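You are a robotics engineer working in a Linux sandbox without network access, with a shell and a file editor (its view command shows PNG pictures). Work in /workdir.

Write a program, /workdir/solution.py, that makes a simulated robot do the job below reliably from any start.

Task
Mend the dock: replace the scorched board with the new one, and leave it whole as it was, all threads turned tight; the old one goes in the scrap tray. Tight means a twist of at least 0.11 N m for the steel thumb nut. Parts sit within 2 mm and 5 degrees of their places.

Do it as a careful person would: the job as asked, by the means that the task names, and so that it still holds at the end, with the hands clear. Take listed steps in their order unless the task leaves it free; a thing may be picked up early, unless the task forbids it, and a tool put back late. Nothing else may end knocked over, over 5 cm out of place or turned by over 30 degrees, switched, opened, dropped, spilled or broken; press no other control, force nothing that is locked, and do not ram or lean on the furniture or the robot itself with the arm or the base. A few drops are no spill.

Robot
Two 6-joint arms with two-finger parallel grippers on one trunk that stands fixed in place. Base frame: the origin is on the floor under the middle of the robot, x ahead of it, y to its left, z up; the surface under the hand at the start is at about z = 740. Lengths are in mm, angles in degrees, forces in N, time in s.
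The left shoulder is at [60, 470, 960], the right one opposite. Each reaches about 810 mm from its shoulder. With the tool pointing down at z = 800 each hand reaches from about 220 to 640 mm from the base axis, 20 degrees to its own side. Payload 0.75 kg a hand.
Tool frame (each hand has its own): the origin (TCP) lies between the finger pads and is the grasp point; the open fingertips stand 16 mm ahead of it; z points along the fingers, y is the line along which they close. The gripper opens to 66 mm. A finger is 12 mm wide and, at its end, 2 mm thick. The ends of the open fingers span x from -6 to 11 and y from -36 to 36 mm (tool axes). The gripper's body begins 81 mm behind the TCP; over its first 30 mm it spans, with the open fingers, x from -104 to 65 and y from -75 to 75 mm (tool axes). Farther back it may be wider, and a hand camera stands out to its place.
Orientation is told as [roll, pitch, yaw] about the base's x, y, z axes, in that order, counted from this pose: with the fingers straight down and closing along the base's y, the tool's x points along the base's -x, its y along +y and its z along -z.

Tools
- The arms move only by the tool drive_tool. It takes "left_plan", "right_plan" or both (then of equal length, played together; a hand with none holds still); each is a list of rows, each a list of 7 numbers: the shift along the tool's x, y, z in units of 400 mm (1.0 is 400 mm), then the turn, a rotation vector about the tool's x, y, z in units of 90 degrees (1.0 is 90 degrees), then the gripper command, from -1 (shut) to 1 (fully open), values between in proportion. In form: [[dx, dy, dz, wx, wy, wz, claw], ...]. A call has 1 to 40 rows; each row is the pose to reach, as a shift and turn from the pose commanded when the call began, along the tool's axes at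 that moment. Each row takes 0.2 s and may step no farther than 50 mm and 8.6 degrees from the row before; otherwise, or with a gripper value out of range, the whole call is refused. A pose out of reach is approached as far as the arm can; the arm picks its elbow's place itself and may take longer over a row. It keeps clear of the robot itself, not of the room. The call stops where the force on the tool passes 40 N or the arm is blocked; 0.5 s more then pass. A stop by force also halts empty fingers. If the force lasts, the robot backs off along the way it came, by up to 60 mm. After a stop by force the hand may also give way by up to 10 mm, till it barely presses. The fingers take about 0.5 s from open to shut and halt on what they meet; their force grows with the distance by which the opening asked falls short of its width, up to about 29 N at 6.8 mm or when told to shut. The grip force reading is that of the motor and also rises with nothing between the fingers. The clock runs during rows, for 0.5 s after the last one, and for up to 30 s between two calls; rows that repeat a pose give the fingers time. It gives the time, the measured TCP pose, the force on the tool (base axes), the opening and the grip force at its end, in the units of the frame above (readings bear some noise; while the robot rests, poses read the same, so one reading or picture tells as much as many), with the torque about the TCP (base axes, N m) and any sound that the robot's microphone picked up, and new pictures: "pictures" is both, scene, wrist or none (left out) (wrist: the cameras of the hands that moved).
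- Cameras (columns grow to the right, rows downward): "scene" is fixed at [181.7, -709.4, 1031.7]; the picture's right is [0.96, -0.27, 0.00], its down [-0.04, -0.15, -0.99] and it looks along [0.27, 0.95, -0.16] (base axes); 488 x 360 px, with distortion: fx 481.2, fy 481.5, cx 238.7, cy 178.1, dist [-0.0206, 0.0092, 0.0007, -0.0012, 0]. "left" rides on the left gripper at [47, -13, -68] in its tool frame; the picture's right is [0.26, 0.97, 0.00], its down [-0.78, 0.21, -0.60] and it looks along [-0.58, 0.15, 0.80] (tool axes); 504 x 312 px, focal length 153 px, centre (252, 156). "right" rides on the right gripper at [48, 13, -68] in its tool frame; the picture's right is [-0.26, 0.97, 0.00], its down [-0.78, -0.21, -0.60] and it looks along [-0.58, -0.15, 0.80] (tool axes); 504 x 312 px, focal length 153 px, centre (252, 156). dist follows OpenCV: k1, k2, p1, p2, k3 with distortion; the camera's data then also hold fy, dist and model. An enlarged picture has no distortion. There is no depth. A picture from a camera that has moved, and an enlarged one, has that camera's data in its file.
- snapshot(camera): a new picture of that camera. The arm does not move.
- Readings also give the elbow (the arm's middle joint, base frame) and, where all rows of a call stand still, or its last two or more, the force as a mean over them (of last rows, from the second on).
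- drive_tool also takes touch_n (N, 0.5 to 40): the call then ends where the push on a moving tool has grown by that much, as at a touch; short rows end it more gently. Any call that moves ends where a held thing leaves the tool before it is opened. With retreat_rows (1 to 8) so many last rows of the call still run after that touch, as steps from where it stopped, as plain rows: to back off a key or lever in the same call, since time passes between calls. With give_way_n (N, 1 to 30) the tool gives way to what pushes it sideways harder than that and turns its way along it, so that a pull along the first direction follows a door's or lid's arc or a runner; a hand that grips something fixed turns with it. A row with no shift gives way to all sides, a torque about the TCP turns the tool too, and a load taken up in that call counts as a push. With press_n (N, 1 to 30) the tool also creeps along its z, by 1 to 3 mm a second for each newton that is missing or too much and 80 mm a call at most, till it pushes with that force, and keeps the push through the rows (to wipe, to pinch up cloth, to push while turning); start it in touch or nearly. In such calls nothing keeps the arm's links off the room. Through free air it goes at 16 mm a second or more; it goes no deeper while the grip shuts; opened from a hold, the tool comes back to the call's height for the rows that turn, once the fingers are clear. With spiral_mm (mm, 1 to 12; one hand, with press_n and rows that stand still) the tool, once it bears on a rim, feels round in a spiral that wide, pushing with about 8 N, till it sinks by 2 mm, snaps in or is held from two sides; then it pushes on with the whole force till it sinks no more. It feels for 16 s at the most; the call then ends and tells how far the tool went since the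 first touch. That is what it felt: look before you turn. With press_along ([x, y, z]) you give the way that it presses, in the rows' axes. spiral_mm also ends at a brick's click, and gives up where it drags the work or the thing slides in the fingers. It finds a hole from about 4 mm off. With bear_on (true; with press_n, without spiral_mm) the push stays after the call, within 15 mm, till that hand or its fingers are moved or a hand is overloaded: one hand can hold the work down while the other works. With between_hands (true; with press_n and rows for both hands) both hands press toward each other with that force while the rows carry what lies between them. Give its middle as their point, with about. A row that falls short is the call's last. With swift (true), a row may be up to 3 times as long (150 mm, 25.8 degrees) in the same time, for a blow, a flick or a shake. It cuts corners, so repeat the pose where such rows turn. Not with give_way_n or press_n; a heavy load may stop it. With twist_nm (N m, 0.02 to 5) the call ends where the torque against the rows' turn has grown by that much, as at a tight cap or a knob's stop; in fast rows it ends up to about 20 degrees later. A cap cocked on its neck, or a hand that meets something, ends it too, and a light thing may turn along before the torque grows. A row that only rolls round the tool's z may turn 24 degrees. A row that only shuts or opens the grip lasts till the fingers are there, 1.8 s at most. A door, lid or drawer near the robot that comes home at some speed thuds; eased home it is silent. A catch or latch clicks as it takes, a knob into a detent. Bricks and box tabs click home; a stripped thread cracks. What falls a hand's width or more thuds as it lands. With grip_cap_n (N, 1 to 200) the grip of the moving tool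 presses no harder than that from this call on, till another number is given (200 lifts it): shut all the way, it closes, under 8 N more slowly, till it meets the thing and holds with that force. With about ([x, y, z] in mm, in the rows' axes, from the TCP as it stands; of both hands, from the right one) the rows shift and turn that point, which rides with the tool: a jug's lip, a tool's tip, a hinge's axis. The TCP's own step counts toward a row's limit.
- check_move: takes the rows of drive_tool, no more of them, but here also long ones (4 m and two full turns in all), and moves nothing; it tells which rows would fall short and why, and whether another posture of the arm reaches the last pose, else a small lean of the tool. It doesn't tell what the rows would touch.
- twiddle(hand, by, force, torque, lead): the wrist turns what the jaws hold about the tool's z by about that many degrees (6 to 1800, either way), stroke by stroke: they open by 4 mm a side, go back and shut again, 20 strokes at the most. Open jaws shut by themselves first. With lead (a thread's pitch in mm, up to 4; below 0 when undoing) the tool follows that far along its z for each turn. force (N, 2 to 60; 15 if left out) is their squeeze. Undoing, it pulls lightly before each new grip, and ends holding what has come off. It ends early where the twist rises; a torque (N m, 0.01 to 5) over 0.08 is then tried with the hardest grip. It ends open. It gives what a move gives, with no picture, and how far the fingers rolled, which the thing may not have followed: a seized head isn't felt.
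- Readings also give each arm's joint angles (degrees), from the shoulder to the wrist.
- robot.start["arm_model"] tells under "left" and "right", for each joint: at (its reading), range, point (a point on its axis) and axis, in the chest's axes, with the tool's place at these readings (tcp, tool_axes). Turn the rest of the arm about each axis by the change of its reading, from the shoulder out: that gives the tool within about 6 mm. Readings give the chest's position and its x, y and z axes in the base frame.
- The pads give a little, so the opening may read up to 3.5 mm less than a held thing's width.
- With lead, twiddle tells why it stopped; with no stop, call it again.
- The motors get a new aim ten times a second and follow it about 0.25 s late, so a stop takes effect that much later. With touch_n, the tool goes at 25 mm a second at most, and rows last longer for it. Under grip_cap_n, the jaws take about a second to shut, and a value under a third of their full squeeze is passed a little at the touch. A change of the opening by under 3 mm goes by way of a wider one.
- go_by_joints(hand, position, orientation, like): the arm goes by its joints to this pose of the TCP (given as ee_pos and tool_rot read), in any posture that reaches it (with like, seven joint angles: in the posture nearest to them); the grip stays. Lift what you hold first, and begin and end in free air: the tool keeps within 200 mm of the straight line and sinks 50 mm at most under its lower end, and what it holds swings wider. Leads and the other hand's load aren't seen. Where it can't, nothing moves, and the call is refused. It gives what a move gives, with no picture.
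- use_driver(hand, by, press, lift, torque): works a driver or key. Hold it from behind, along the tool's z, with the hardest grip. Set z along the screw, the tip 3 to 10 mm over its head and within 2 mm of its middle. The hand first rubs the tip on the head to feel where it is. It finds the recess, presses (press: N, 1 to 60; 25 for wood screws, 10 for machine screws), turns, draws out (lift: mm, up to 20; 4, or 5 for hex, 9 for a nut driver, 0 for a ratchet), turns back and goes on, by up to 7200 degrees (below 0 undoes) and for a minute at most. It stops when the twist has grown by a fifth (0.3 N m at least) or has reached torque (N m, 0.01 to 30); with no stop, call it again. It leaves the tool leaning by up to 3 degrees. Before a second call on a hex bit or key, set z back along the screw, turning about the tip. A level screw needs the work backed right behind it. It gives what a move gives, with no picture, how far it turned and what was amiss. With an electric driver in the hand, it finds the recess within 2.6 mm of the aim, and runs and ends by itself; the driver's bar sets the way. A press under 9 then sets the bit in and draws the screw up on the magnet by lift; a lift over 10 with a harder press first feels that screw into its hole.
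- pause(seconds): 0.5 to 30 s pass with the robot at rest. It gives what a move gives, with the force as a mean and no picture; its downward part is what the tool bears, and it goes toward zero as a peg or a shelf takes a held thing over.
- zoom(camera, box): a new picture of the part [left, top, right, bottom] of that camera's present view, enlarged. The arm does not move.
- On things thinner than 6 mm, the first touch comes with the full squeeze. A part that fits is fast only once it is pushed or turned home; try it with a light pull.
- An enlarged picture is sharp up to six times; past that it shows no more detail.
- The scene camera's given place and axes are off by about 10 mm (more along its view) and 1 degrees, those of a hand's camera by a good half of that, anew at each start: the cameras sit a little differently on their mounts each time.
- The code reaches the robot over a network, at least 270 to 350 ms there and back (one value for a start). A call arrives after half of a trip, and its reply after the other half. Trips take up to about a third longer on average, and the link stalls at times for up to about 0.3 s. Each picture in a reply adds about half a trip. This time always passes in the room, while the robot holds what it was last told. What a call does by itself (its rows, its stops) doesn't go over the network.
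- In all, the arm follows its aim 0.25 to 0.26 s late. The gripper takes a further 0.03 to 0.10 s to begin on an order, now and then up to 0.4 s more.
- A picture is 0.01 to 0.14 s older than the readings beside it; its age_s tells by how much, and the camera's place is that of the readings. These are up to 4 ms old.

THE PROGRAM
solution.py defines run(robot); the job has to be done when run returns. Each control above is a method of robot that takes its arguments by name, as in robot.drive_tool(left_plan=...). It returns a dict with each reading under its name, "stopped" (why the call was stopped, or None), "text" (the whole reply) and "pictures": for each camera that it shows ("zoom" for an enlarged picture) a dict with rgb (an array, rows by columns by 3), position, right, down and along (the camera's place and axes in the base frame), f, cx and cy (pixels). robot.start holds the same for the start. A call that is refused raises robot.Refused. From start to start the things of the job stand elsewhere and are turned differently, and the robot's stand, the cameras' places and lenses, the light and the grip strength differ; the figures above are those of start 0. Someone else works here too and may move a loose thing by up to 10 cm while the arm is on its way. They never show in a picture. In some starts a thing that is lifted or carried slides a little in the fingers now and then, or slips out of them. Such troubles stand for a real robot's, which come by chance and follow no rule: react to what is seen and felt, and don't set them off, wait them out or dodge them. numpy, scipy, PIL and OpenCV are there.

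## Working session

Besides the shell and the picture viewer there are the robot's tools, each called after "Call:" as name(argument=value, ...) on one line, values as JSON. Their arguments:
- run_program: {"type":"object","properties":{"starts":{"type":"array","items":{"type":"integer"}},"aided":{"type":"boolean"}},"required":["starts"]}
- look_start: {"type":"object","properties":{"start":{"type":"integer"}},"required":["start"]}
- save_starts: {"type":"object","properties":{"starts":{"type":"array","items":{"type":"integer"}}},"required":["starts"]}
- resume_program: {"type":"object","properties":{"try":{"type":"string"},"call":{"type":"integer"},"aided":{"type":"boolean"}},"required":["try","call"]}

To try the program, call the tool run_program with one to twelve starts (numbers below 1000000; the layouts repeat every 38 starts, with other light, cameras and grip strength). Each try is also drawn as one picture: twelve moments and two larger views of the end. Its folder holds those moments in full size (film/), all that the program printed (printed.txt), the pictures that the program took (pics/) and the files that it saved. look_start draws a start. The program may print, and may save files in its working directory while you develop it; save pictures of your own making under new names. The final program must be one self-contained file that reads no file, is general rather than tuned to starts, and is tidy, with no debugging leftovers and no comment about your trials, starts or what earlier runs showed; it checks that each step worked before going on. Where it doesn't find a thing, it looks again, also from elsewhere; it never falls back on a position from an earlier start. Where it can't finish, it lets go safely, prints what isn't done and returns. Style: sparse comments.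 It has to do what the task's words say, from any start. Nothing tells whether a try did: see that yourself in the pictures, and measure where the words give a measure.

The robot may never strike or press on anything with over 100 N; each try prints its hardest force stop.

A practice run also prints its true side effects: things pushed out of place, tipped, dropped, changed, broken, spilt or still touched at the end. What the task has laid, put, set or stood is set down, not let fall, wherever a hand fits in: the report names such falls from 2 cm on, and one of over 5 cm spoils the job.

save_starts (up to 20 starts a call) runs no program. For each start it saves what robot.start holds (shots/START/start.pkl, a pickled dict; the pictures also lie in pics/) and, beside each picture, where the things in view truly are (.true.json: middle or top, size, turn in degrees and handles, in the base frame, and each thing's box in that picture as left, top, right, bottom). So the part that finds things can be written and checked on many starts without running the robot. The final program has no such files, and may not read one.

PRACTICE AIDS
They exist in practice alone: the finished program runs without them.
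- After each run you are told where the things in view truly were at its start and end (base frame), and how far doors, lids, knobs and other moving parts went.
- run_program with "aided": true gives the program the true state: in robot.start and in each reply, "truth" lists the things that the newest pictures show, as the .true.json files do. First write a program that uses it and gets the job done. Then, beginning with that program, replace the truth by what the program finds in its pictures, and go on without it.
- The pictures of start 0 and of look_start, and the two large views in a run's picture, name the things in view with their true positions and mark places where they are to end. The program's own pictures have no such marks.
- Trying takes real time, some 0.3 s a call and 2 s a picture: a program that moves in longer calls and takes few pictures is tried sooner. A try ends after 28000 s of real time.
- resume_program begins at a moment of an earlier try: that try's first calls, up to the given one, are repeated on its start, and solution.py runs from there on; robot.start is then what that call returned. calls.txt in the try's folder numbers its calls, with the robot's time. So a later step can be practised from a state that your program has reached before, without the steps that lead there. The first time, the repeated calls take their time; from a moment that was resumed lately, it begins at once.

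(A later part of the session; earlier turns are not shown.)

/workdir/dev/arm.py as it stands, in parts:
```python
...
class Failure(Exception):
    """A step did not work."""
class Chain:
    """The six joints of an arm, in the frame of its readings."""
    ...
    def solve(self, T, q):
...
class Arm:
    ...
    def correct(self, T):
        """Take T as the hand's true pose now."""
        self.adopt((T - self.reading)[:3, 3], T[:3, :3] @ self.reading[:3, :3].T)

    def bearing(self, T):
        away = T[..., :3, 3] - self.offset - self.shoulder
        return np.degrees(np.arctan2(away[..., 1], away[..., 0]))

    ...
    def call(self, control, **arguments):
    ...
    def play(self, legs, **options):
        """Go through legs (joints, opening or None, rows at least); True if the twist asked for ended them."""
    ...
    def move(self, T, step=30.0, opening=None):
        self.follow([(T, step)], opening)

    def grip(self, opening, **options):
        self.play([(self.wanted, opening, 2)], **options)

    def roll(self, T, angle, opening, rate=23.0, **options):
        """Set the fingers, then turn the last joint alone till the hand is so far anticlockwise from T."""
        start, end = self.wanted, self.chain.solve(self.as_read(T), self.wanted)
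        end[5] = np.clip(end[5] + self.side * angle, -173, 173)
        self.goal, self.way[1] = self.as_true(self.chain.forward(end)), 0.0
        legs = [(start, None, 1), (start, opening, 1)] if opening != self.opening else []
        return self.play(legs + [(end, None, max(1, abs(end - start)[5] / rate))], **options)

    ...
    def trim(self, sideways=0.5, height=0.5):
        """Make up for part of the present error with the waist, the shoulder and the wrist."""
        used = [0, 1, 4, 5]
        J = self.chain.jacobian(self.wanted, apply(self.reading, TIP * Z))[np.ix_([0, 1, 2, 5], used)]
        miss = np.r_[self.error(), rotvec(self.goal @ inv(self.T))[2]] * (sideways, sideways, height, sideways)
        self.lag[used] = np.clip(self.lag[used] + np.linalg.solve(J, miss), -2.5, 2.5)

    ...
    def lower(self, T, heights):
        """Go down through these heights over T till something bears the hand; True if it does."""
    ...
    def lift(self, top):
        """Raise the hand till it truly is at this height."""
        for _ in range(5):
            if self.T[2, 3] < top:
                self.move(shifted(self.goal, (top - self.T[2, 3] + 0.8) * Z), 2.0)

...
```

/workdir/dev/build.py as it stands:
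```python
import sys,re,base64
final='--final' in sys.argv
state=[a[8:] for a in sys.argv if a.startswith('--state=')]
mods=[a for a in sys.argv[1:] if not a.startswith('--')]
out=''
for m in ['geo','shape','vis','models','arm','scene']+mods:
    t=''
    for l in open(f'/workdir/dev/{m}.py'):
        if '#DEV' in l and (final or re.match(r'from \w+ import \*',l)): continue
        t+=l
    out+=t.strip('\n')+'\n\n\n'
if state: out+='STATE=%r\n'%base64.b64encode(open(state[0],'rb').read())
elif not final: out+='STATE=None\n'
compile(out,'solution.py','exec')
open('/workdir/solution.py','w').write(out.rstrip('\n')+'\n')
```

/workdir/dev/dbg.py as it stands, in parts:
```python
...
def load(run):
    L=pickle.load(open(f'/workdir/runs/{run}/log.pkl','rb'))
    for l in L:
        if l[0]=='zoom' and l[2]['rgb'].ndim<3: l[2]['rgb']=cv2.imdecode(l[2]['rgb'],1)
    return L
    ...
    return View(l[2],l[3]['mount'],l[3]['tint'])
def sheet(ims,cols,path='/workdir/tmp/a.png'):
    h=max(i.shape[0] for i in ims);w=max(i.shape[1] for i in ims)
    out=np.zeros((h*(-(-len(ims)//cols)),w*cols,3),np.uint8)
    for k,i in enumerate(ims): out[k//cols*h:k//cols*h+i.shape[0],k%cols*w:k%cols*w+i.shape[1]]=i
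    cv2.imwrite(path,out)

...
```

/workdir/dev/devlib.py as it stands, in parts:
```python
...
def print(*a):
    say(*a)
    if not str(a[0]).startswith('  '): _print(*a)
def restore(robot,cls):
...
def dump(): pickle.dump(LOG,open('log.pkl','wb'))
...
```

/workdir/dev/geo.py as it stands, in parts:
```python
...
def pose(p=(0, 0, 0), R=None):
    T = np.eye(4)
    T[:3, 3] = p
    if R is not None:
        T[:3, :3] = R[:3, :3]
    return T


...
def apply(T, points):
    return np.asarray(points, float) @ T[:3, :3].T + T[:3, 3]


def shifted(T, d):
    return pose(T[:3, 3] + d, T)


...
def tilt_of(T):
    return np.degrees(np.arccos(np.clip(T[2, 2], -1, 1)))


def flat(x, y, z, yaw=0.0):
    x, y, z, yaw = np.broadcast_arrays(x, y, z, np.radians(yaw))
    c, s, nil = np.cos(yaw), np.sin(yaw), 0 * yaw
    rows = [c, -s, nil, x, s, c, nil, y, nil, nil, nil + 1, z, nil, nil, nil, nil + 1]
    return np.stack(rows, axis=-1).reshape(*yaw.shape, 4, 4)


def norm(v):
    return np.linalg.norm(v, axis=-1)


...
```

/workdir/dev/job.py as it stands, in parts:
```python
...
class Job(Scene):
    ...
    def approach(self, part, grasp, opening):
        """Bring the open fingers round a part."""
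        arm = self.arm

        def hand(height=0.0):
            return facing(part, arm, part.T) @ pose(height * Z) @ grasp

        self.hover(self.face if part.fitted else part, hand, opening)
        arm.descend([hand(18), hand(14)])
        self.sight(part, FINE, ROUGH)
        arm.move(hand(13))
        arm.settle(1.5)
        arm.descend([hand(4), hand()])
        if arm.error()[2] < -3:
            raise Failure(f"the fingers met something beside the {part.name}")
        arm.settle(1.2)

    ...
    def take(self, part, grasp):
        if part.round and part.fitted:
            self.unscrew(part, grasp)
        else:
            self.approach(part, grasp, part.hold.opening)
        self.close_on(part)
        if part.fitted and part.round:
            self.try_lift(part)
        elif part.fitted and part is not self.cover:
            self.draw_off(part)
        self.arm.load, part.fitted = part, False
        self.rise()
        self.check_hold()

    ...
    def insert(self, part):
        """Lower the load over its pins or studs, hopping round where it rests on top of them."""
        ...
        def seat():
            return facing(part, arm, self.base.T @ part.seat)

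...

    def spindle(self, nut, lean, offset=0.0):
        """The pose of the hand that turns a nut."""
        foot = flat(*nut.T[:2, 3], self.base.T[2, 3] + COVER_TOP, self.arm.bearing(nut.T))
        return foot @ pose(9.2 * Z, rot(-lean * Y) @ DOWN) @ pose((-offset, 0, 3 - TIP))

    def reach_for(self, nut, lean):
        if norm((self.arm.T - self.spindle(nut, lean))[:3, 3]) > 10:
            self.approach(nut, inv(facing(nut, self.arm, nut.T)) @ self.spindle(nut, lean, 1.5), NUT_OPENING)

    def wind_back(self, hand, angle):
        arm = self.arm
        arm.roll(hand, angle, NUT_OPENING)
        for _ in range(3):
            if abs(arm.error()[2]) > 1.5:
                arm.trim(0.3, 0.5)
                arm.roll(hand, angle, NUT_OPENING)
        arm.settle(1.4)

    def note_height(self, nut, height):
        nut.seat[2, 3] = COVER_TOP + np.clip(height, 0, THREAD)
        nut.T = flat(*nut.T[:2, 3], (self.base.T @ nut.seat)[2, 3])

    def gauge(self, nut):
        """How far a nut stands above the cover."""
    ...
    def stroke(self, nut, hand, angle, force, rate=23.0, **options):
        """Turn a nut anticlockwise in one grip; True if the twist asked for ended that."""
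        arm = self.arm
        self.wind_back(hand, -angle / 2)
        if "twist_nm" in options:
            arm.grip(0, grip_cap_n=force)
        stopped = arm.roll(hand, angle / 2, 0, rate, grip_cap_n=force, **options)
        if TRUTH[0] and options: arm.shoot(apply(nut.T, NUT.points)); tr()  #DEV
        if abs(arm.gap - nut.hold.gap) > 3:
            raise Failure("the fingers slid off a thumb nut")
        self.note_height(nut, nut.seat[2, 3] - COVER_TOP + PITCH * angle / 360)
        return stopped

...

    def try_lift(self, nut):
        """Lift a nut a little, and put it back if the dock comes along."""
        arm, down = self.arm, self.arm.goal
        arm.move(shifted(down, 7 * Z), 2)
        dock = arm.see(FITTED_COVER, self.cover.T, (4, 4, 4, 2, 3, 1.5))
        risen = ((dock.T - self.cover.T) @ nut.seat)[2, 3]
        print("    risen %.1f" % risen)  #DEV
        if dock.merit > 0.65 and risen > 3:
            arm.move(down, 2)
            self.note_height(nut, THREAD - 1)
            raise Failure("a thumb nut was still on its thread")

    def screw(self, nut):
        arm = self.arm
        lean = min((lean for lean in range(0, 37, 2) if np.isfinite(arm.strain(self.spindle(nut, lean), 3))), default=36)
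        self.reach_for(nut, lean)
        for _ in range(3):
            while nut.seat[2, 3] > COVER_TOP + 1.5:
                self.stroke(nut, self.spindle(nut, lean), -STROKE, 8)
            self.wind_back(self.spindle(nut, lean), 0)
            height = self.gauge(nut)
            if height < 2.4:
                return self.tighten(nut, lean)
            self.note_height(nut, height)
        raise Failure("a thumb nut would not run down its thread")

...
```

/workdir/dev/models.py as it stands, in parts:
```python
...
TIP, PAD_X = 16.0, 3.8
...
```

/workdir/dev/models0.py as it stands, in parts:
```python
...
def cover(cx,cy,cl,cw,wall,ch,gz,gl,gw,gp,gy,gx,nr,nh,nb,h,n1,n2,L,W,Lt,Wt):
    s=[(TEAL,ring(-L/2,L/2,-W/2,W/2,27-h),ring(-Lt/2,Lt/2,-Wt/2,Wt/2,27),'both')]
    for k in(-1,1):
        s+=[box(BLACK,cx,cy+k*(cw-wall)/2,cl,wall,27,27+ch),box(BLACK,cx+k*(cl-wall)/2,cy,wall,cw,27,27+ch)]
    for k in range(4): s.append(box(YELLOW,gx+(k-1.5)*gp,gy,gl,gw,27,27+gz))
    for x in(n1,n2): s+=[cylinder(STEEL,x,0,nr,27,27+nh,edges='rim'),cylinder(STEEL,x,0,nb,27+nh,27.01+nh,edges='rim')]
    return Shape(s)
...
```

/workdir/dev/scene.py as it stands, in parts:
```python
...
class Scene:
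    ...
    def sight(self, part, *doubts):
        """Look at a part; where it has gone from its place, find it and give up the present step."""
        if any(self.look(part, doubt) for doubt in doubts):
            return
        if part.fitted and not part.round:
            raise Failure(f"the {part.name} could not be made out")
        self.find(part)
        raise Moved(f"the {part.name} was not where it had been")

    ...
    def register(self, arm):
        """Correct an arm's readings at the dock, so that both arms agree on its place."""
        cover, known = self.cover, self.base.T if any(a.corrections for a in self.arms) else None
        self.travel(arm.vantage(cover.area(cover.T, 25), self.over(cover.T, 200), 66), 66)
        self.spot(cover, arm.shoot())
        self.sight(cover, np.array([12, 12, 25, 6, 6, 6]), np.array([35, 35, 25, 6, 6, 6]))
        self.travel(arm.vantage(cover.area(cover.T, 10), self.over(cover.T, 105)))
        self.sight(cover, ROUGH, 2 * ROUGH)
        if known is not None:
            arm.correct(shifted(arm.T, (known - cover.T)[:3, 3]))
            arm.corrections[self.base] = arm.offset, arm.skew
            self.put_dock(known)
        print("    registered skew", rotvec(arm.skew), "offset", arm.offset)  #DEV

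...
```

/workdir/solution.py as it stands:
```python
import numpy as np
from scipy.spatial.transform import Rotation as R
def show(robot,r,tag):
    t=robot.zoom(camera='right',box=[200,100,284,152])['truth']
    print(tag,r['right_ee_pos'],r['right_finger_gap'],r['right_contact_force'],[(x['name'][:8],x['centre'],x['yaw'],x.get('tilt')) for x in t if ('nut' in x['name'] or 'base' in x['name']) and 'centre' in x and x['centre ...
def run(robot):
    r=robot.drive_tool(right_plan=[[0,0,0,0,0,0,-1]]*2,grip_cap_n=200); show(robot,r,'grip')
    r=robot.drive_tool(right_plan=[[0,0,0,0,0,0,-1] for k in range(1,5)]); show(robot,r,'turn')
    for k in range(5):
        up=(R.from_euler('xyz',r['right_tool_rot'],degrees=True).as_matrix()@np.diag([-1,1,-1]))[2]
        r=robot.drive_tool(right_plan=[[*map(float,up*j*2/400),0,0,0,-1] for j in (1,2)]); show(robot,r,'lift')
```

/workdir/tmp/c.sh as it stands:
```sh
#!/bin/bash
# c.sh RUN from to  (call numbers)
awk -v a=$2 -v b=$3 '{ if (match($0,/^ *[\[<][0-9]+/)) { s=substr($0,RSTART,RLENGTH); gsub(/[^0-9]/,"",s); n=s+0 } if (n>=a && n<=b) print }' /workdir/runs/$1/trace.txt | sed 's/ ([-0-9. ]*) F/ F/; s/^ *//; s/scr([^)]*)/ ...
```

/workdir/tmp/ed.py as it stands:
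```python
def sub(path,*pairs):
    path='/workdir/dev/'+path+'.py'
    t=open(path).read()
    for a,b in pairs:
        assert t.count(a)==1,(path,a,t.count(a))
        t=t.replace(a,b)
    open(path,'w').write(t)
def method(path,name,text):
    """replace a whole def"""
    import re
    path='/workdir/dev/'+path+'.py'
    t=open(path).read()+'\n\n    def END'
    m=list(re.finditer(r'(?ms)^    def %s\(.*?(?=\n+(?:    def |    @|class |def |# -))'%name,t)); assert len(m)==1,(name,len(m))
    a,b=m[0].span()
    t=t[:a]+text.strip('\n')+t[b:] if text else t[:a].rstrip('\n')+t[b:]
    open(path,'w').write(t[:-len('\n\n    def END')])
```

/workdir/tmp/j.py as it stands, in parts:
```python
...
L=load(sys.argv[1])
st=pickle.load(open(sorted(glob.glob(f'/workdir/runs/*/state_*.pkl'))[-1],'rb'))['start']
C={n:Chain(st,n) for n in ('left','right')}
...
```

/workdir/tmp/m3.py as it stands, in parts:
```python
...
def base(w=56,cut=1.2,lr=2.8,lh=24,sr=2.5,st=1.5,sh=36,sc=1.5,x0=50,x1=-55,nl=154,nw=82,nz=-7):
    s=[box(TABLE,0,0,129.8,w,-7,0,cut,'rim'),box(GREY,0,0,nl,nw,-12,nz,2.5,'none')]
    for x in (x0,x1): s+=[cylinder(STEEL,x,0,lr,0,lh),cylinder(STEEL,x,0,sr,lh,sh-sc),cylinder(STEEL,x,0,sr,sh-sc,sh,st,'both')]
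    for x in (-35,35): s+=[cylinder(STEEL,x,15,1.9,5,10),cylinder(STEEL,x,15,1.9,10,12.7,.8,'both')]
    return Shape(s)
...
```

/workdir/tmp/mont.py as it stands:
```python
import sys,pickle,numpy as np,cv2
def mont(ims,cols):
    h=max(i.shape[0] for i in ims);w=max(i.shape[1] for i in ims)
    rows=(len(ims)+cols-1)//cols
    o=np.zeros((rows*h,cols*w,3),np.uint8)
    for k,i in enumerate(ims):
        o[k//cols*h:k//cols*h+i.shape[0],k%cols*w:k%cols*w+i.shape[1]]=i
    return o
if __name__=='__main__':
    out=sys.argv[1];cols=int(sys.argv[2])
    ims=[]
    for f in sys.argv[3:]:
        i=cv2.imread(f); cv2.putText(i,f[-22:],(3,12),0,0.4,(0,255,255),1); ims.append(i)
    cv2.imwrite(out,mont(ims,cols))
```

Call:
resume_program(try="031_start9", call=183, aided=true)

```text
start 9: the program ran to its end; ended at 360 s after 14 calls; force stops 0; side effects: dock nut is still touched; picture: runs/034_start9/film.png
truly, at the start (base frame, mm): new board middle [320.0, 12.0, 748.0], turned 143.0 degrees; dock cover middle [480.0, -55.0, 768.0], turned -90.0 degrees; steel thumb nut middle [480.0, 0.0, 784.0], turned -90.0 degrees; steel thumb nut middle [480.0, -105.0, 784.0], turned -90.0 degrees; scrap tray top [609.0, 37.0, 744.0], turned -77.0 degrees; dock base middle [480.0, -55.0, 766.0], turned -90.0 degrees; scrap tray middle [609.0, 37.0, 750.0], turned -77.0 degrees
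truly, at the end (base frame, mm): new board middle [320.0, 12.0, 748.0], turned 143.0 degrees; dock cover middle [479.0, -55.0, 773.0], turned -90.0 degrees; steel thumb nut middle [479.0, -1.0, 797.0], turned -27.0 degrees; steel thumb nut middle [454.0, -225.0, 745.0], turned 77.0 degrees; scrap tray top [609.0, 37.0, 744.0], turned -77.0 degrees; dock base middle [480.0, -54.0, 771.0], turned -90.0 degrees; scrap tray middle [609.0, 37.0, 750.0], turned -77.0 degrees; dock leaflet middle [840.0, -95.0, 873.0], turned -97.0 degrees
grip [479.8, -1.0, 801.5] 13.4 [5.6, 6.3, -0.6] [('steel th', [481.0, 0.0, 789.0], -30.0, 0), ('dock bas', [481.0, -55.0, 767.0], -90.0, 0)] None
turn [479.8, -1.0, 801.6] 13.4 [5.5, 5.1, -0.4] [('steel th', [481.0, 0.0, 789.0], -30.0, 0), ('dock bas', [481.0, -55.0, 767.0], -90.0, 0)] None
lift [479.7, -1.1, 801.7] 13.4 [1.2, 1.1, -0.9] [('steel th', [481.0, 0.0, 790.0], -30.0, 0), ('dock bas', [481.0, -55.0, 767.0], -90.0, 0)] None
lift [479.0, -1.8, 802.2] 13.4 [4.9, 4.8, -1.3] [('steel th', [480.0, -1.0, 790.0], -30.0, 0), ('dock bas', [480.0, -55.0, 767.0], -90.0, 0)] None
lift [478.5, -2.3, 803.7] 13.3 [2.8, 1.5, -6.2] [('steel th', [479.0, -1.0, 792.0], -29.0, 1), ('dock bas', [480.0, -56.0, 768.0], -90.0, 1)] None
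lift [478.7, -2.1, 807.8] 13.2 [1.1, 0.9, -5.1] [('steel th', [480.0, -1.0, 796.0], -28.0, 3), ('dock bas', [480.0, -55.0, 770.0], -90.0, 3)] None
lift [477.9, -2.3, 809.3] 13.2 [1.8, 1.5, -5.5] [('steel th', [479.0, -1.0, 797.0], -27.0, 4), ('dock bas', [480.0, -55.0, 771.0], -90.0, 4)] None
```

```bash
cd /workdir/tmp; cat > e.py <<'EOF'
from ed import *
method('arm','settle','''
    def settle(self, within, points=TIP * Z, height=np.inf):
        """Nudge the hand till these points of it are that near to their goal, sideways and in height."""
        for _ in range(12):
            error = self.error()
            level = abs(error[2]) < height
            if level and norm(self.error(points)[..., :2]).max() < within:
                return
            self.trim(min(0.5, 0.8 / norm(error[:2])), 0.0 if level else 0.35)
            self.way[1] = -0.1 if level else -0.7 * np.sign(error[2])
            self.play([(self.wanted, None, 1)])
        if norm(self.error(points)[..., :2]).max() > within + 2 or abs(self.error()[2]) > height + 2:
            raise Failure(f"something holds the {self.name} hand off its place")
''')
sub('scene',('''            arm.correct(shifted(arm.T, (known - cover.T)[:3, 3]))''','''            arm.correct(known @ inv(cover.T) @ arm.T)'''),
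('''        if part.fitted and not part.round:
            raise''','''        if part is self.base:
            raise'''))
method('job','spindle','''
    def spindle(self, nut, lean, offset=0.0):
        """The pose of the hand that turns a nut."""
        height = COVER_TOP + 5.2 + 0.4 * (nut.seat[2, 3] - COVER_TOP)
        tips = flat(*nut.T[:2, 3], self.base.T[2, 3] + height, self.arm.bearing(nut.T))
        return tips @ pose(4 * Z, rot(-lean * Y) @ DOWN) @ pose((-offset, 0, 4 - TIP))
''')
method('job','wind_back','''
    def wind_back(self, nut, hand, angle):
        self.arm.roll(hand, angle, NUT_OPENING + 0.7 * (nut.seat[2, 3] - COVER_TOP))
        self.arm.settle(1.3, height=2.0)
''')
method('job','unscrew','''
    def unscrew(self, nut, lean):
        """End with the nut in the grip: let go at the thread's end, it may catch again."""
        self.reach_for(nut, lean)
        for _ in range(4):
            if nut.seat[2, 3] < COVER_TOP + 0.25:
                for _ in range(2):
                    self.stroke(nut, self.spindle(nut, lean, 1.5), 67, FULL_GRIP, 8)
            while nut.seat[2, 3] < COVER_TOP + THREAD:
                self.stroke(nut, self.spindle(nut, lean), STROKE, 6)
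            self.wind_back(nut, self.spindle(nut, lean), 0)
            height = self.gauge(nut)
            if height > THREAD - 1.2:
                self.wind_back(nut, self.spindle(nut, lean), -STROKE / 2)
                return self.arm.roll(self.spindle(nut, lean), 0, 0, grip_cap_n=6)
            self.note_height(nut, height - 0.7)
        raise Failure("a thumb nut would not come undone")
''')
sub('job',('self.unscrew(part, grasp)','self.unscrew(part, 180 - tilt_of(grasp))'),
('self.wind_back(hand, -angle / 2)','self.wind_back(nut, hand, -angle / 2)'),
('self.wind_back(self.spindle(nut, lean), 0)','self.wind_back(nut, self.spindle(nut, lean), 0)'),
('''        arm.settle(1.2)''','''        arm.settle(1.2, height=2.0)'''))
method('job','try_lift','''
    def try_lift(self, nut):
        """Lift a nut a little, and put it back if the dock comes along."""
        arm, down = self.arm, self.arm.goal
        arm.lift(arm.T[2, 3] + 4)
        dock = arm.see(FITTED_COVER, self.cover.T, (4, 4, 4, 2, 3, 1.5))
        dragged = ((dock.T - self.cover.T) @ nut.seat)[:3, 3]
        print("    risen", dragged); tr()  #DEV
        if dock.merit > 0.65 and dragged[2] > 2.8:
            arm.lower(shifted(down, -dragged * (1, 1, 0)), np.arange(4, -8, -2.0))
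            self.note_height(nut, THREAD - 1)
            raise Failure("a thumb nut was still on its thread")
''')
EOF
python3 e.py; cd ../dev; python3 build.py devlib job devrun
```

```text
(no output)
```

Call:
run_program(starts=[9,19], aided=true)

```text
start 9: the program ran to its end; ended at 405 s after 237 calls; force stops 0; side effects: none; picture: runs/035_start9/film.png
truly, at the start (base frame, mm): new board middle [320.0, 12.0, 748.0], turned 143.0 degrees; dock cover middle [480.0, -55.0, 768.0], turned -90.0 degrees; steel thumb nut middle [480.0, 0.0, 784.0], turned -90.0 degrees; steel thumb nut middle [480.0, -105.0, 784.0], turned -90.0 degrees; scrap tray top [609.0, 37.0, 744.0], turned -77.0 degrees; dock base middle [480.0, -55.0, 766.0], turned -90.0 degrees; scrap tray middle [609.0, 37.0, 750.0], turned -77.0 degrees
truly, at the end (base frame, mm): new board middle [320.0, 12.0, 748.0], turned 143.0 degrees; dock cover middle [479.0, -56.0, 768.0], turned -90.0 degrees; steel thumb nut middle [486.0, -5.0, 786.0], turned -132.0 degrees; steel thumb nut middle [453.0, -224.0, 745.0], turned -125.0 degrees; scrap tray top [609.0, 37.0, 744.0], turned -77.0 degrees; middle frame middle [590.0, -580.0, 751.0], turned -92.0 degrees
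Trying again: the right arm fell short (stopped in row 16 (right hand): the held thing left the tool; the commanded pose is now the measured one).
Trying again: a thumb nut was not seen on its stud.
FAILED take off the second thumb nut the thumb nut is nowhere to be seen

start 19: the program ran to its end; ended at 218 s after 137 calls; force stops 0; side effects: dock base tipped; dock base was pushed out of place; picture: runs/035_start19/film.png
truly, at the start (base frame, mm): new board middle [470.0, -49.0, 748.0], turned 99.0 degrees; dock cover middle [530.0, 95.0, 768.0], turned -90.0 degrees; steel thumb nut middle [530.0, 150.0, 784.0], turned -90.0 degrees; steel thumb nut middle [530.0, 45.0, 784.0], turned -90.0 degrees; scrap tray top [403.0, 148.0, 744.0], turned -130.0 degrees; scrap tray middle [403.0, 148.0, 750.0], turned -130.0 degrees; dock base middle [530.0, 95.0, 766.0], turned -90.0 degrees
truly, at the end (base frame, mm): new board middle [470.0, -49.0, 748.0], turned 99.0 degrees; dock cover middle [554.0, 118.0, 776.0], turned -71.0 degrees; steel thumb nut middle [552.0, 175.0, 779.0], turned -71.0 degrees; steel thumb nut middle [587.0, 76.0, 780.0], turned -30.0 degrees; scrap tray top [403.0, 148.0, 744.0], turned -130.0 degrees; scrap tray middle [403.0, 148.0, 750.0], turned -130.0 degrees; middle frame middle [640.0, -430.0, 751.0], turned -92.0 degrees; dock base middle [552.0, 117.0, 776.0], turned -71.0 degrees
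Trying again: something holds the left hand off its place.
FAILED take off the first thumb nut the cover is nowhere to be seen
```

```bash
cd /workdir; cat > tmp/o.sh <<'EOF'
#!/bin/bash
# overview of runs
for r in "$@"; do echo "== $r"; grep "STATE\|gauge\|risen\|Trying\|rests at\|touch at\|drags\|FAILED" /workdir/runs/$r/trace.txt | sed 's/^ *//; s/\(\.[0-9][0-9]\)[0-9]*/\1/g; s/; the commanded pose is now the measured one//; s/\[0\. 0\. 0\.\]//; s/, /,/g; s/  */ /g' | cut -c1-110 | tr '\n' '|' | sed 's/STATE \([0-9]*\) \([0-9]*\) \([0-9.]*\)|/ S\1:\2 t\3\n/g'; echo; done
EOF
chmod +x tmp/o.sh; tmp/o.sh 035_start9 035_start19
```

```text
== 035_start9
 S42:1 t54.6
gauge 4.9|risen [ 0.14 -0.36 0.24]|touch at 0.5| S115:2 t207.3
Trying again: the right arm fell short (stopped in row 16 (right hand): the held thing left the tool).| S139:2 t257.1
gauge 3.2|Trying again: a thumb nut was not seen on its stud.| S178:2 t346.5
FAILED take off the second thumb nut the thumb nut is nowhere to be seen|
== 035_start19
 S43:1 t56.0
Trying again: something holds the left hand off its place.| S86:1 t130.1
FAILED take off the first thumb nut the cover is nowhere to be seen|
```

```bash
cd /workdir; tmp/c.sh 035_start19 54 92 | sed 's/new([^)]*) //'; tmp/c.sh 035_start9 127 139| sed 's/new([^)]*) //'; tmp/c.sh 035_start9 155 178| sed 's/new([^)]*) //'
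```

```text
[54] 72.2 l (531.8 44.8 782.5) e(-0.4 1.2 -2.2) F(-8.2 7.9 1.2) Tz 0.01 q7 5.3 gap 21.4
[55] 73.3 l (532.7 44.2 783.2) e(0.4 0.6 -1.5) F(10.9 -10.2 -2.9) Tz -0.03 q7 5.3 gap 21.4
[56] 74.5 l (533.8 43.1 788.3) e(1.6 -0.4 3.6) F(-6.4 5.0 -0.8) Tz 0.0 q7 -28.0 gap 21.4
[57] 75.6 l (532.9 44.5 783.6) e(0.7 0.9 -1.1) F(-4.4 4.4 0.9) Tz -0.02 q7 -28.1 gap 21.4
[58] 78.9 l (531.9 44.4 784.2) e(-0.3 0.7 -0.5) F(5.9 -6.0 1.3) Tz -0.04 q7 38.5 gap 13.1
[59] 81.0 l (530.7 43.9 784.8) e(-1.4 0.3 0.0) F(-5.5 4.3 -0.2) Tz 0.01 q7 -27.8 gap 21.4
[60] 82.1 l (531.3 44.1 785.6) e(-0.8 0.6 0.8) F(-2.9 2.1 -0.6) Tz 0.04 q7 -28.4 gap 21.4
[61] 85.5 l (533.4 44.2 785.9) e(1.2 0.6 1.2) F(4.2 -2.5 0.6) Tz -0.03 q7 38.1 gap 13.8
[62] 88.9 l (532.5 44.4 784.9) e(1.6 -0.1 0.5) F(7.2 -7.2 -2.3) Tz 0.04 q7 -152.1 gap 20.8
[63] 90.0 l (532.1 44.8 784.6) e(1.2 0.3 0.2) F(4.6 -3.5 -1.5) Tz -0.01 q7 -152.4 gap 20.8
[64] 94.6 l (531.7 44.6 786.7) e(0.8 -0.0 2.3) F(3.7 -2.0 0.9) Tz -0.01 q7 162.2 gap 13.4
[65] 98.8 l (532.4 44.8 786.0) e(1.6 0.3 1.3) F(5.7 -4.3 -0.5) Tz -0.02 q7 -151.9 gap 22.1
[66] 99.9 l (532.3 44.5 786.0) e(1.4 -0.0 1.3) F(6.8 -4.8 -0.5) Tz -0.02 q7 -152.5 gap 22.1
[67] 101.2 l (530.3 46.3 782.8) e(-0.6 1.7 -1.9) F(-1.8 2.1 -1.3) Tz -0.01 q7 -152.5 gap 22.1
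[68] 102.3 l (529.9 46.6 783.0) e(-1.0 2.1 -1.7) F(-5.1 4.2 -1.2) Tz 0.02 q7 -152.5 gap 22.1
[69] 103.4 l (531.8 44.8 787.9) e(1.0 0.2 3.2) F(-7.6 6.2 0.5) Tz -0.01 q7 -152.5 gap 22.1
[70] 104.6 l (531.8 43.9 787.0) e(0.9 -0.6 2.3) F(-1.0 0.8 1.0) Tz -0.01 q7 -151.9 gap 22.1
[71] 105.8 l (532.1 43.4 786.8) e(1.2 -1.1 2.1) F(-0.9 0.0 1.5) Tz 0.04 q7 -152.1 gap 22.1
[72] 106.9 l (531.7 43.7 785.1) e(0.8 -0.8 0.4) F(1.4 -1.3 1.2) Tz 0.01 q7 -152.1 gap 22.1
[73] 111.9 l (531.4 45.5 784.7) e(0.6 0.9 0.0) F(3.2 -2.2 1.1) Tz 0.03 q7 163.3 gap 14.1
[74] 116.2 l (509.4 24.6 789.7) e(-21.4 -20.0 4.7) F(-10.9 4.9 5.6) Tz 0.04 q7 -151.3 gap 21.8
[75] 117.6 l (510.5 22.5 790.2) e(-20.3 -22.0 5.2) F(-11.6 4.3 10.1) Tz 0.11 q7 -151.4 gap 21.4
[76] 118.8 l (510.0 22.3 789.4) e(-20.9 -22.3 4.4) F(-10.8 3.9 10.4) Tz 0.05 q7 -151.6 gap 21.4
[77] 119.9 l (509.8 21.6 789.4) e(-21.0 -22.9 4.4) F(-10.7 2.7 10.4) Tz 0.07 q7 -151.7 gap 21.4
[78] 121.0 l (509.3 21.2 788.9) e(-21.6 -23.3 3.9) F(-10.2 2.9 11.2) Tz 0.08 q7 -151.7 gap 21.4
[79] 122.0 l (509.2 20.8 788.3) e(-21.7 -23.8 3.3) F(-9.6 1.2 12.8) Tz 0.14 q7 -151.7 gap 21.4
[80] 123.2 l (506.3 18.1 783.7) e(-24.5 -26.5 -1.3) F(-10.9 0.2 8.6) Tz 0.0 q7 -152.2 gap 21.1
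[81] 124.4 l (505.8 17.8 783.2) e(-25.1 -26.8 -1.8) F(-6.2 -3.6 6.0) Tz -0.01 q7 -152.2 gap 21.1
[82] 125.5 l (505.8 17.8 783.2) e(-25.1 -26.8 -1.8) F(-12.0 2.2 5.5) Tz 0.06 q7 -152.2 gap 21.4
[83] 126.7 l (505.9 17.8 783.4) e(-25.0 -26.8 -1.6) F(-7.3 -3.2 5.3) Tz 0.02 q7 -152.2 gap 21.4
[84] 127.9 l (505.9 17.9 783.3) e(-25.0 -26.7 -1.7) F(-8.6 -1.5 5.8) Tz 0.0 q7 -152.0 gap 21.1
[85] 128.9 l (506.0 17.9 783.5) e(-24.8 -26.7 -1.5) F(-14.1 3.9 5.4) Tz 0.02 q7 -152.0 gap 21.4
[86] 130.1 l (506.2 18.0 783.7) e(-24.6 -26.6 -1.3) F(-5.2 -1.6 5.8) Tz 0.06 q7 -152.0 gap 21.1
Trying again: something holds the left hand off its place.
TRUE cov(526 90 780;-69,36) ste(516 145 793;-70,36) ste(553 47 795;7,36) bas(525 90 779;-70,36) 
STATE 86 1 130.1
TRUE cov(526 90 780;-69,36) ste(516 145 793;-70,36) ste(553 47 795;7,36) bas(525 90 779;-70,36) 
[87] 131.4 l (505.1 17.2 783.6) e(-25.8 -27.4 -1.4) F(-8.2 -2.6 6.1) Tz 0.04 q7 -151.9 gap 25.3
[88] 133.5 l (536.6 51.7 805.1) e(5.7 7.2 -10.9) F(-0.1 0.1 -3.0) Tz -0.01 q7 -152.4 gap 26.2
plan cover left cost 4.9 lean 24 [ 374. -112.  740.] -90 True
plan thumb nut left cost 4.4 lean 14 [518. 256. 740.] -25 True
[89] 136.6 l (533.9 44.6 839.5) e(1.7 1.0 3.1) F(-2.1 1.9 -2.8) Tz 0.0 q7 5.4 gap 20.2
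<90> FITTED_COVER 0.10 0.10 at (548.4 94.8 754.6) -90.5 tilt 0.1 moved (15.8 -0.6 2.6) (-0.1 -0.0 1.8)
<91> FITTED_COVER 0.30 0.11 at (554.1 89.1 766.3) -73.7 tilt 1.4 moved (21.6 -6.3 14.3) (0.5 -1.3 18.6)
[127] 224.5 r (480.3 1.2 791.9) e(-1.9 -0.2 -5.8) F(0.0 -0.4 -2.2) Tz 0.0 q7 0.0 gap 20.6
[128] 225.6 r (480.9 1.5 792.2) e(-1.3 0.0 -5.5) F(4.2 5.9 -1.3) Tz 0.01 q7 0.0 gap 20.6
[129] 227.1 r (482.3 1.9 788.5) e(0.1 0.5 -0.2) F(-1.9 -2.7 1.6) Tz -0.03 q7 0.0 gap 20.6
[130] 228.4 r (483.0 2.9 786.5) e(0.8 1.4 1.9) F(0.5 0.7 0.7) Tz 0.01 q7 0.0 gap 20.6
[131] 229.5 r (482.4 2.0 785.8) e(0.2 0.6 1.1) F(2.7 3.4 -0.4) Tz -0.01 q7 0.0 gap 20.6
[132] 230.8 r (482.6 1.9 784.3) e(0.4 0.5 -0.4) F(4.5 4.6 -1.2) Tz 0.0 q7 33.4 gap 20.6
[133] 234.1 r (479.7 3.0 784.8) e(-2.5 1.6 0.1) F(2.5 4.4 3.5) Tz -0.03 q7 -32.7 gap 13.1
[134] 236.2 r (482.6 1.0 784.7) e(0.4 -0.4 -0.0) F(-1.0 -2.2 -0.8) Tz -0.01 q7 33.5 gap 21.1
[135] 239.6 r (479.7 2.6 784.9) e(-2.5 1.2 0.2) F(-1.7 -2.6 0.2) Tz -0.03 q7 -32.9 gap 13.9
[136] 243.1 r (482.0 1.0 786.2) e(0.8 0.8 1.8) F(3.7 4.5 -2.9) Tz 0.0 q7 157.2 gap 20.8
[137] 247.6 r (481.1 0.9 785.6) e(-0.0 0.6 1.2) F(-1.8 -2.7 0.4) Tz 0.02 q7 -157.5 gap 13.9
[138] 251.9 r (482.0 1.1 786.0) e(0.8 0.8 1.3) F(4.1 2.7 -0.3) Tz 0.04 q7 157.4 gap 21.8
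[139] 257.1 r (488.0 -3.4 792.5) e(6.9 -3.7 7.8) F(4.3 4.2 0.6) Tz -0.02 q7 -129.4 gap 0.0 stopped in row 16: the held thing left the tool
Trying again: the right arm fell short (stopped in row 16: the held thing left the tool; the commanded pose is now the measured one).
TRUE cov(480 -54 768;-90,0) ste(480 1 786;-132,0) ste(453 -224 745;-125,0) bas(480 -54 766;-90,0) 
STATE 139 2 257.1
TRUE cov(480 -54 768;-90,0) ste(480 1 786;-132,0) ste(453 -224 745;-125,0) bas(480 -54 766;-90,0) 
[155] 280.5 r (483.6 1.9 787.2) e(0.9 -0.1 2.1) F(-3.6 -4.9 1.4) Tz 0.0 q7 -0.4 gap 21.5
[156] 281.7 r (483.2 1.8 783.4) e(0.5 -0.2 -1.7) F(4.3 3.3 0.4) Tz -0.02 q7 0.0 gap 21.5
[157] 284.4 r (482.8 1.2 786.7) e(1.2 0.4 2.0) F(4.6 4.6 -2.7) Tz 0.0 q7 157.1 gap 21.5
[158] 285.6 r (481.1 -0.6 782.0) e(-0.5 -1.3 -2.7) F(3.2 4.4 -0.7) Tz 0.03 q7 157.6 gap 21.5
[159] 286.6 r (480.8 -0.7 782.1) e(-0.8 -1.4 -2.6) F(1.1 2.7 -3.8) Tz -0.02 q7 157.7 gap 21.5
[160] 287.7 r (481.1 -0.1 784.0) e(-0.5 -0.8 -0.7) F(0.8 0.7 -1.9) Tz 0.02 q7 157.7 gap 21.5
[161] 292.4 r (481.2 1.3 784.1) e(-0.4 0.5 -0.6) F(3.6 3.5 0.0) Tz -0.01 q7 -157.4 gap 14.0
[162] 296.7 r (481.9 1.7 786.6) e(0.3 1.0 1.7) F(2.4 3.8 -1.0) Tz 0.03 q7 157.3 gap 22.0
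[163] 301.4 r (481.7 1.5 785.9) e(0.1 0.7 0.9) F(3.9 5.0 -0.8) Tz 0.0 q7 -157.4 gap 14.0
[164] 305.9 r (482.6 2.8 790.4) e(1.0 2.0 5.2) F(2.3 3.7 -0.1) Tz -0.01 q7 157.2 gap 23.0
[165] 307.2 r (481.6 1.0 784.8) e(-0.0 0.3 -0.4) F(-1.6 -2.0 0.0) Tz 0.02 q7 157.8 gap 23.0
[166] 311.9 r (481.0 1.4 786.1) e(-0.6 0.6 0.9) F(2.5 1.2 0.7) Tz 0.0 q7 -157.0 gap 14.0
[167] 316.3 r (482.1 2.7 788.7) e(0.4 1.9 3.2) F(0.0 -0.3 -0.9) Tz -0.01 q7 157.6 gap 23.0
[168] 317.7 r (481.4 1.0 784.9) e(-0.3 0.3 -0.6) F(2.0 3.2 0.8) Tz 0.01 q7 157.8 gap 23.0
[169] 322.4 r (481.3 1.0 786.8) e(-0.3 0.2 1.3) F(-0.3 -0.4 0.2) Tz -0.02 q7 -157.3 gap 14.0
[170] 326.8 r (482.5 2.1 791.5) e(0.9 1.4 5.7) F(-2.7 -3.1 0.1) Tz -0.01 q7 157.7 gap 23.9
[171] 328.0 r (481.6 0.8 784.5) e(-0.0 0.1 -1.3) F(-7.0 -7.9 0.6) Tz 0.0 q7 157.8 gap 23.9
[172] 333.2 r (480.7 1.1 785.1) e(-0.9 0.3 -0.7) F(2.2 3.2 1.0) Tz -0.03 q7 -157.4 gap 13.4
[173] 337.5 r (481.3 -1.0 784.2) e(-0.3 -1.7 -1.9) F(-3.6 -3.7 -0.4) Tz 0.0 q7 157.2 gap 24.5
[174] 338.7 r (481.7 -0.3 785.2) e(0.1 -1.1 -0.9) F(3.8 5.0 -1.1) Tz -0.02 q7 157.7 gap 24.5
[175] 343.6 r (480.4 2.2 785.9) e(-1.2 1.4 -0.2) F(3.3 4.4 0.8) Tz 0.05 q7 -157.2 gap 13.4
[176] 346.5 r (481.6 -0.1 784.9) e(-0.1 -1.0 -1.3) F(-4.1 -5.3 -1.2) Tz -0.04 q7 0.2 gap 24.5
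<177> FITTED_COVER 0.96 0.95 at (478.4 -56.7 751.9) -91.3 tilt 0.1 moved (-1.3 -1.6 -0.1) (0.1 0.0 -0.2)
<178> NUT 0.62 0.54 at (479.3 -9.0 782.2) -91.3 tilt 0.0 moved (-0.3 -7.2 -1.6) (0.0 -0.0 -0.0)
gauge 3.2
TRUE cov(479 -56 768;-90,0) ste(487 -4 786;-132,89) ste(453 -224 745;-125,0) bas(480 -55 766;-90,0) 
Trying again: a thumb nut was not seen on its stud.
TRUE cov(479 -56 768;-90,0) ste(487 -4 786;-132,89) ste(453 -224 745;-125,0) bas(480 -55 766;-90,0) 
STATE 178 2 346.5
TRUE cov(479 -56 768;-90,0) ste(487 -4 786;-132,89) ste(453 -224 745;-125,0) bas(480 -55 766;-90,0) 
```

```bash
cd /workdir/dev; cat > e19.py <<'EOF'
def run(robot):
    job, done = restore(robot, Job)
    try:
        arm=job.arm; g=26/33-1
        arm.grip(26); arm.move(shifted(arm.goal,40*Z),4); arm.move(shifted(arm.goal,-5*Z),4); arm.way[:]=0; arm.roll(job.spindle(job.nuts[1],14)@pose(-35*Z),0,26)
        say('STILL')
        for k in range(60): arm.call('drive_tool',right_plan=[[0,0,0,0,0,0,g]]*5)
        say('PAUSE')
        for k in range(30): arm.call('pause',seconds=2)
        say('GRIP')
        for k in range(20): arm.call('drive_tool',right_plan=[[0,0,0,0,0,0,(26 if k%2 else 14)/33-1]]*2)
        say('SLOW')
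        for k in range(30): arm.call('drive_tool',right_plan=[[0,0,0,0,0,(1 if k%2 else -1)*j*.05,g] for j in range(1,9)])
        say('TINY')
        for k in range(30): arm.call('drive_tool',right_plan=[[0,0,0,0,0,(1 if k%2 else -1)*j*.005,g] for j in range(1,9)])
        say('FAST')
        for k in range(30): arm.call('drive_tool',right_plan=[[0,0,0,0,0,(1 if k%2 else -1)*j*.25,g] for j in range(1,6)])
        say('FASTSTILL')
        for k in range(30): arm.call('drive_tool',right_plan=[[0,0,0,0,0,(1 if k%2 else -1)*min(j,5)*.25,g] for j in range(1,14)])
    finally:
        dump()
EOF
python3 build.py devlib job e19 --state=../runs/031_start9/state_131.pkl; cat ../tmp/plot.py | head -30
```

```text
import numpy as np,cv2
COL=[(200,0,0),(0,0,220),(0,150,0),(0,140,200),(160,0,160),(0,0,0)]
def plot(series,title='',w=500,h=300):
    im=np.full((h,w,3),255,np.uint8)
    X=np.concatenate([np.asarray(s[0],float) for s in series]);Y=np.concatenate([np.asarray(s[1],float) for s in series])
    x0,x1,y0,y1=X.min(),X.max()+1e-9,Y.min(),Y.max()+1e-9
    f=lambda x,y:(int(45+(x-x0)/(x1-x0)*(w-55)),int(h-20-(y-y0)/(y1-y0)*(h-40)))
    for y in np.linspace(y0,y1,6):
        cv2.line(im,f(x0,y),f(x1,y),(225,225,225),1);cv2.putText(im,'%.2f'%y,(0,f(x0,y)[1]),0,0.35,(0,0,0))
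    for x in np.linspace(x0,x1,6): cv2.putText(im,'%.1f'%x,(f(x,y0)[0]-20,h-5),0,0.35,(0,0,0))
    for k,(x,y) in enumerate(series):
        P=[f(a,b) for a,b in zip(x,y)]
        cv2.polylines(im,[np.array(P)],False,COL[k%6],1,cv2.LINE_AA)
        for p in P: cv2.circle(im,p,2,COL[k%6],-1)
    cv2.putText(im,title,(60,12),0,0.45,(0,0,0))
    return im
```

Call:
resume_program(try="031_start9", call=131, aided=true)

```text
start 9: the program ran to its end; ended at 801 s after 234 calls; force stops 0; side effects: none; picture: runs/036_start9/film.png
truly, at the start (base frame, mm): new board middle [320.0, 12.0, 748.0], turned 143.0 degrees; dock cover middle [480.0, -55.0, 768.0], turned -90.0 degrees; steel thumb nut middle [480.0, 0.0, 784.0], turned -90.0 degrees; steel thumb nut middle [480.0, -105.0, 784.0], turned -90.0 degrees; scrap tray top [609.0, 37.0, 744.0], turned -77.0 degrees; dock base middle [480.0, -55.0, 766.0], turned -90.0 degrees; scrap tray middle [609.0, 37.0, 750.0], turned -77.0 degrees
truly, at the end (base frame, mm): new board middle [320.0, 12.0, 748.0], turned 143.0 degrees; dock cover middle [480.0, -56.0, 768.0], turned -90.0 degrees; steel thumb nut middle [480.0, 0.0, 785.0], turned 26.0 degrees; steel thumb nut middle [454.0, -225.0, 745.0], turned 77.0 degrees; scrap tray top [609.0, 37.0, 744.0], turned -77.0 degrees; dock base middle [480.0, -55.0, 766.0], turned -90.0 degrees; scrap tray middle [609.0, 37.0, 750.0], turned -77.0 degrees; dock leaflet middle [840.0, -95.0, 873.0], turned -97.0 degrees
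```

```bash
cd /workdir; cat > tmp/n1.py <<'EOF'
import sys; sys.path.insert(0,'/workdir/dev')
from dbg import *
from arm import Chain, TIP
L=[l for l in load(sys.argv[1]) if l[0] in('drive_tool','pause')][4:]
st=pickle.load(open(sorted(glob.glob(f'/workdir/runs/*/state_*.pkl'))[-1],'rb'))['start']
C=Chain(st,L[0][1])
q=np.array([C.solve(l[6]['reading'],l[6]['wanted']) for l in L]); q-=L[0][6]['command']
z=np.array([apply(l[6]['reading'],TIP*Z) for l in L]); z-=z.mean(0)
im=np.full((800,1400,3),255,np.uint8)
S=[(q[:,k]-q[:,k].mean(),60,'q%d mean %.2f'%(k,q[:,k].mean())) for k in range(5)]+[(z[:,k],12,'xyz'[k]) for k in range(3)]
for k,(v,s,n) in enumerate(S):
    y=50+100*k; cv2.line(im,(0,y),(1400,y),(200,200,200)); cv2.putText(im,n,(2,y-30),0,.4,(0,0,0))
    cv2.polylines(im,[np.c_[np.arange(len(v))*6,y-v*s].astype(np.int32)],False,(200,0,0),1,cv2.LINE_AA)
for x in map(int,sys.argv[2:]): cv2.line(im,(x*6,0),(x*6,800),(0,0,255))
cv2.imwrite('/workdir/tmp/a.png',im)
EOF
python3 tmp/n1.py 036_start9 60 90 110 140 170 200
```

```text
(no output)
```

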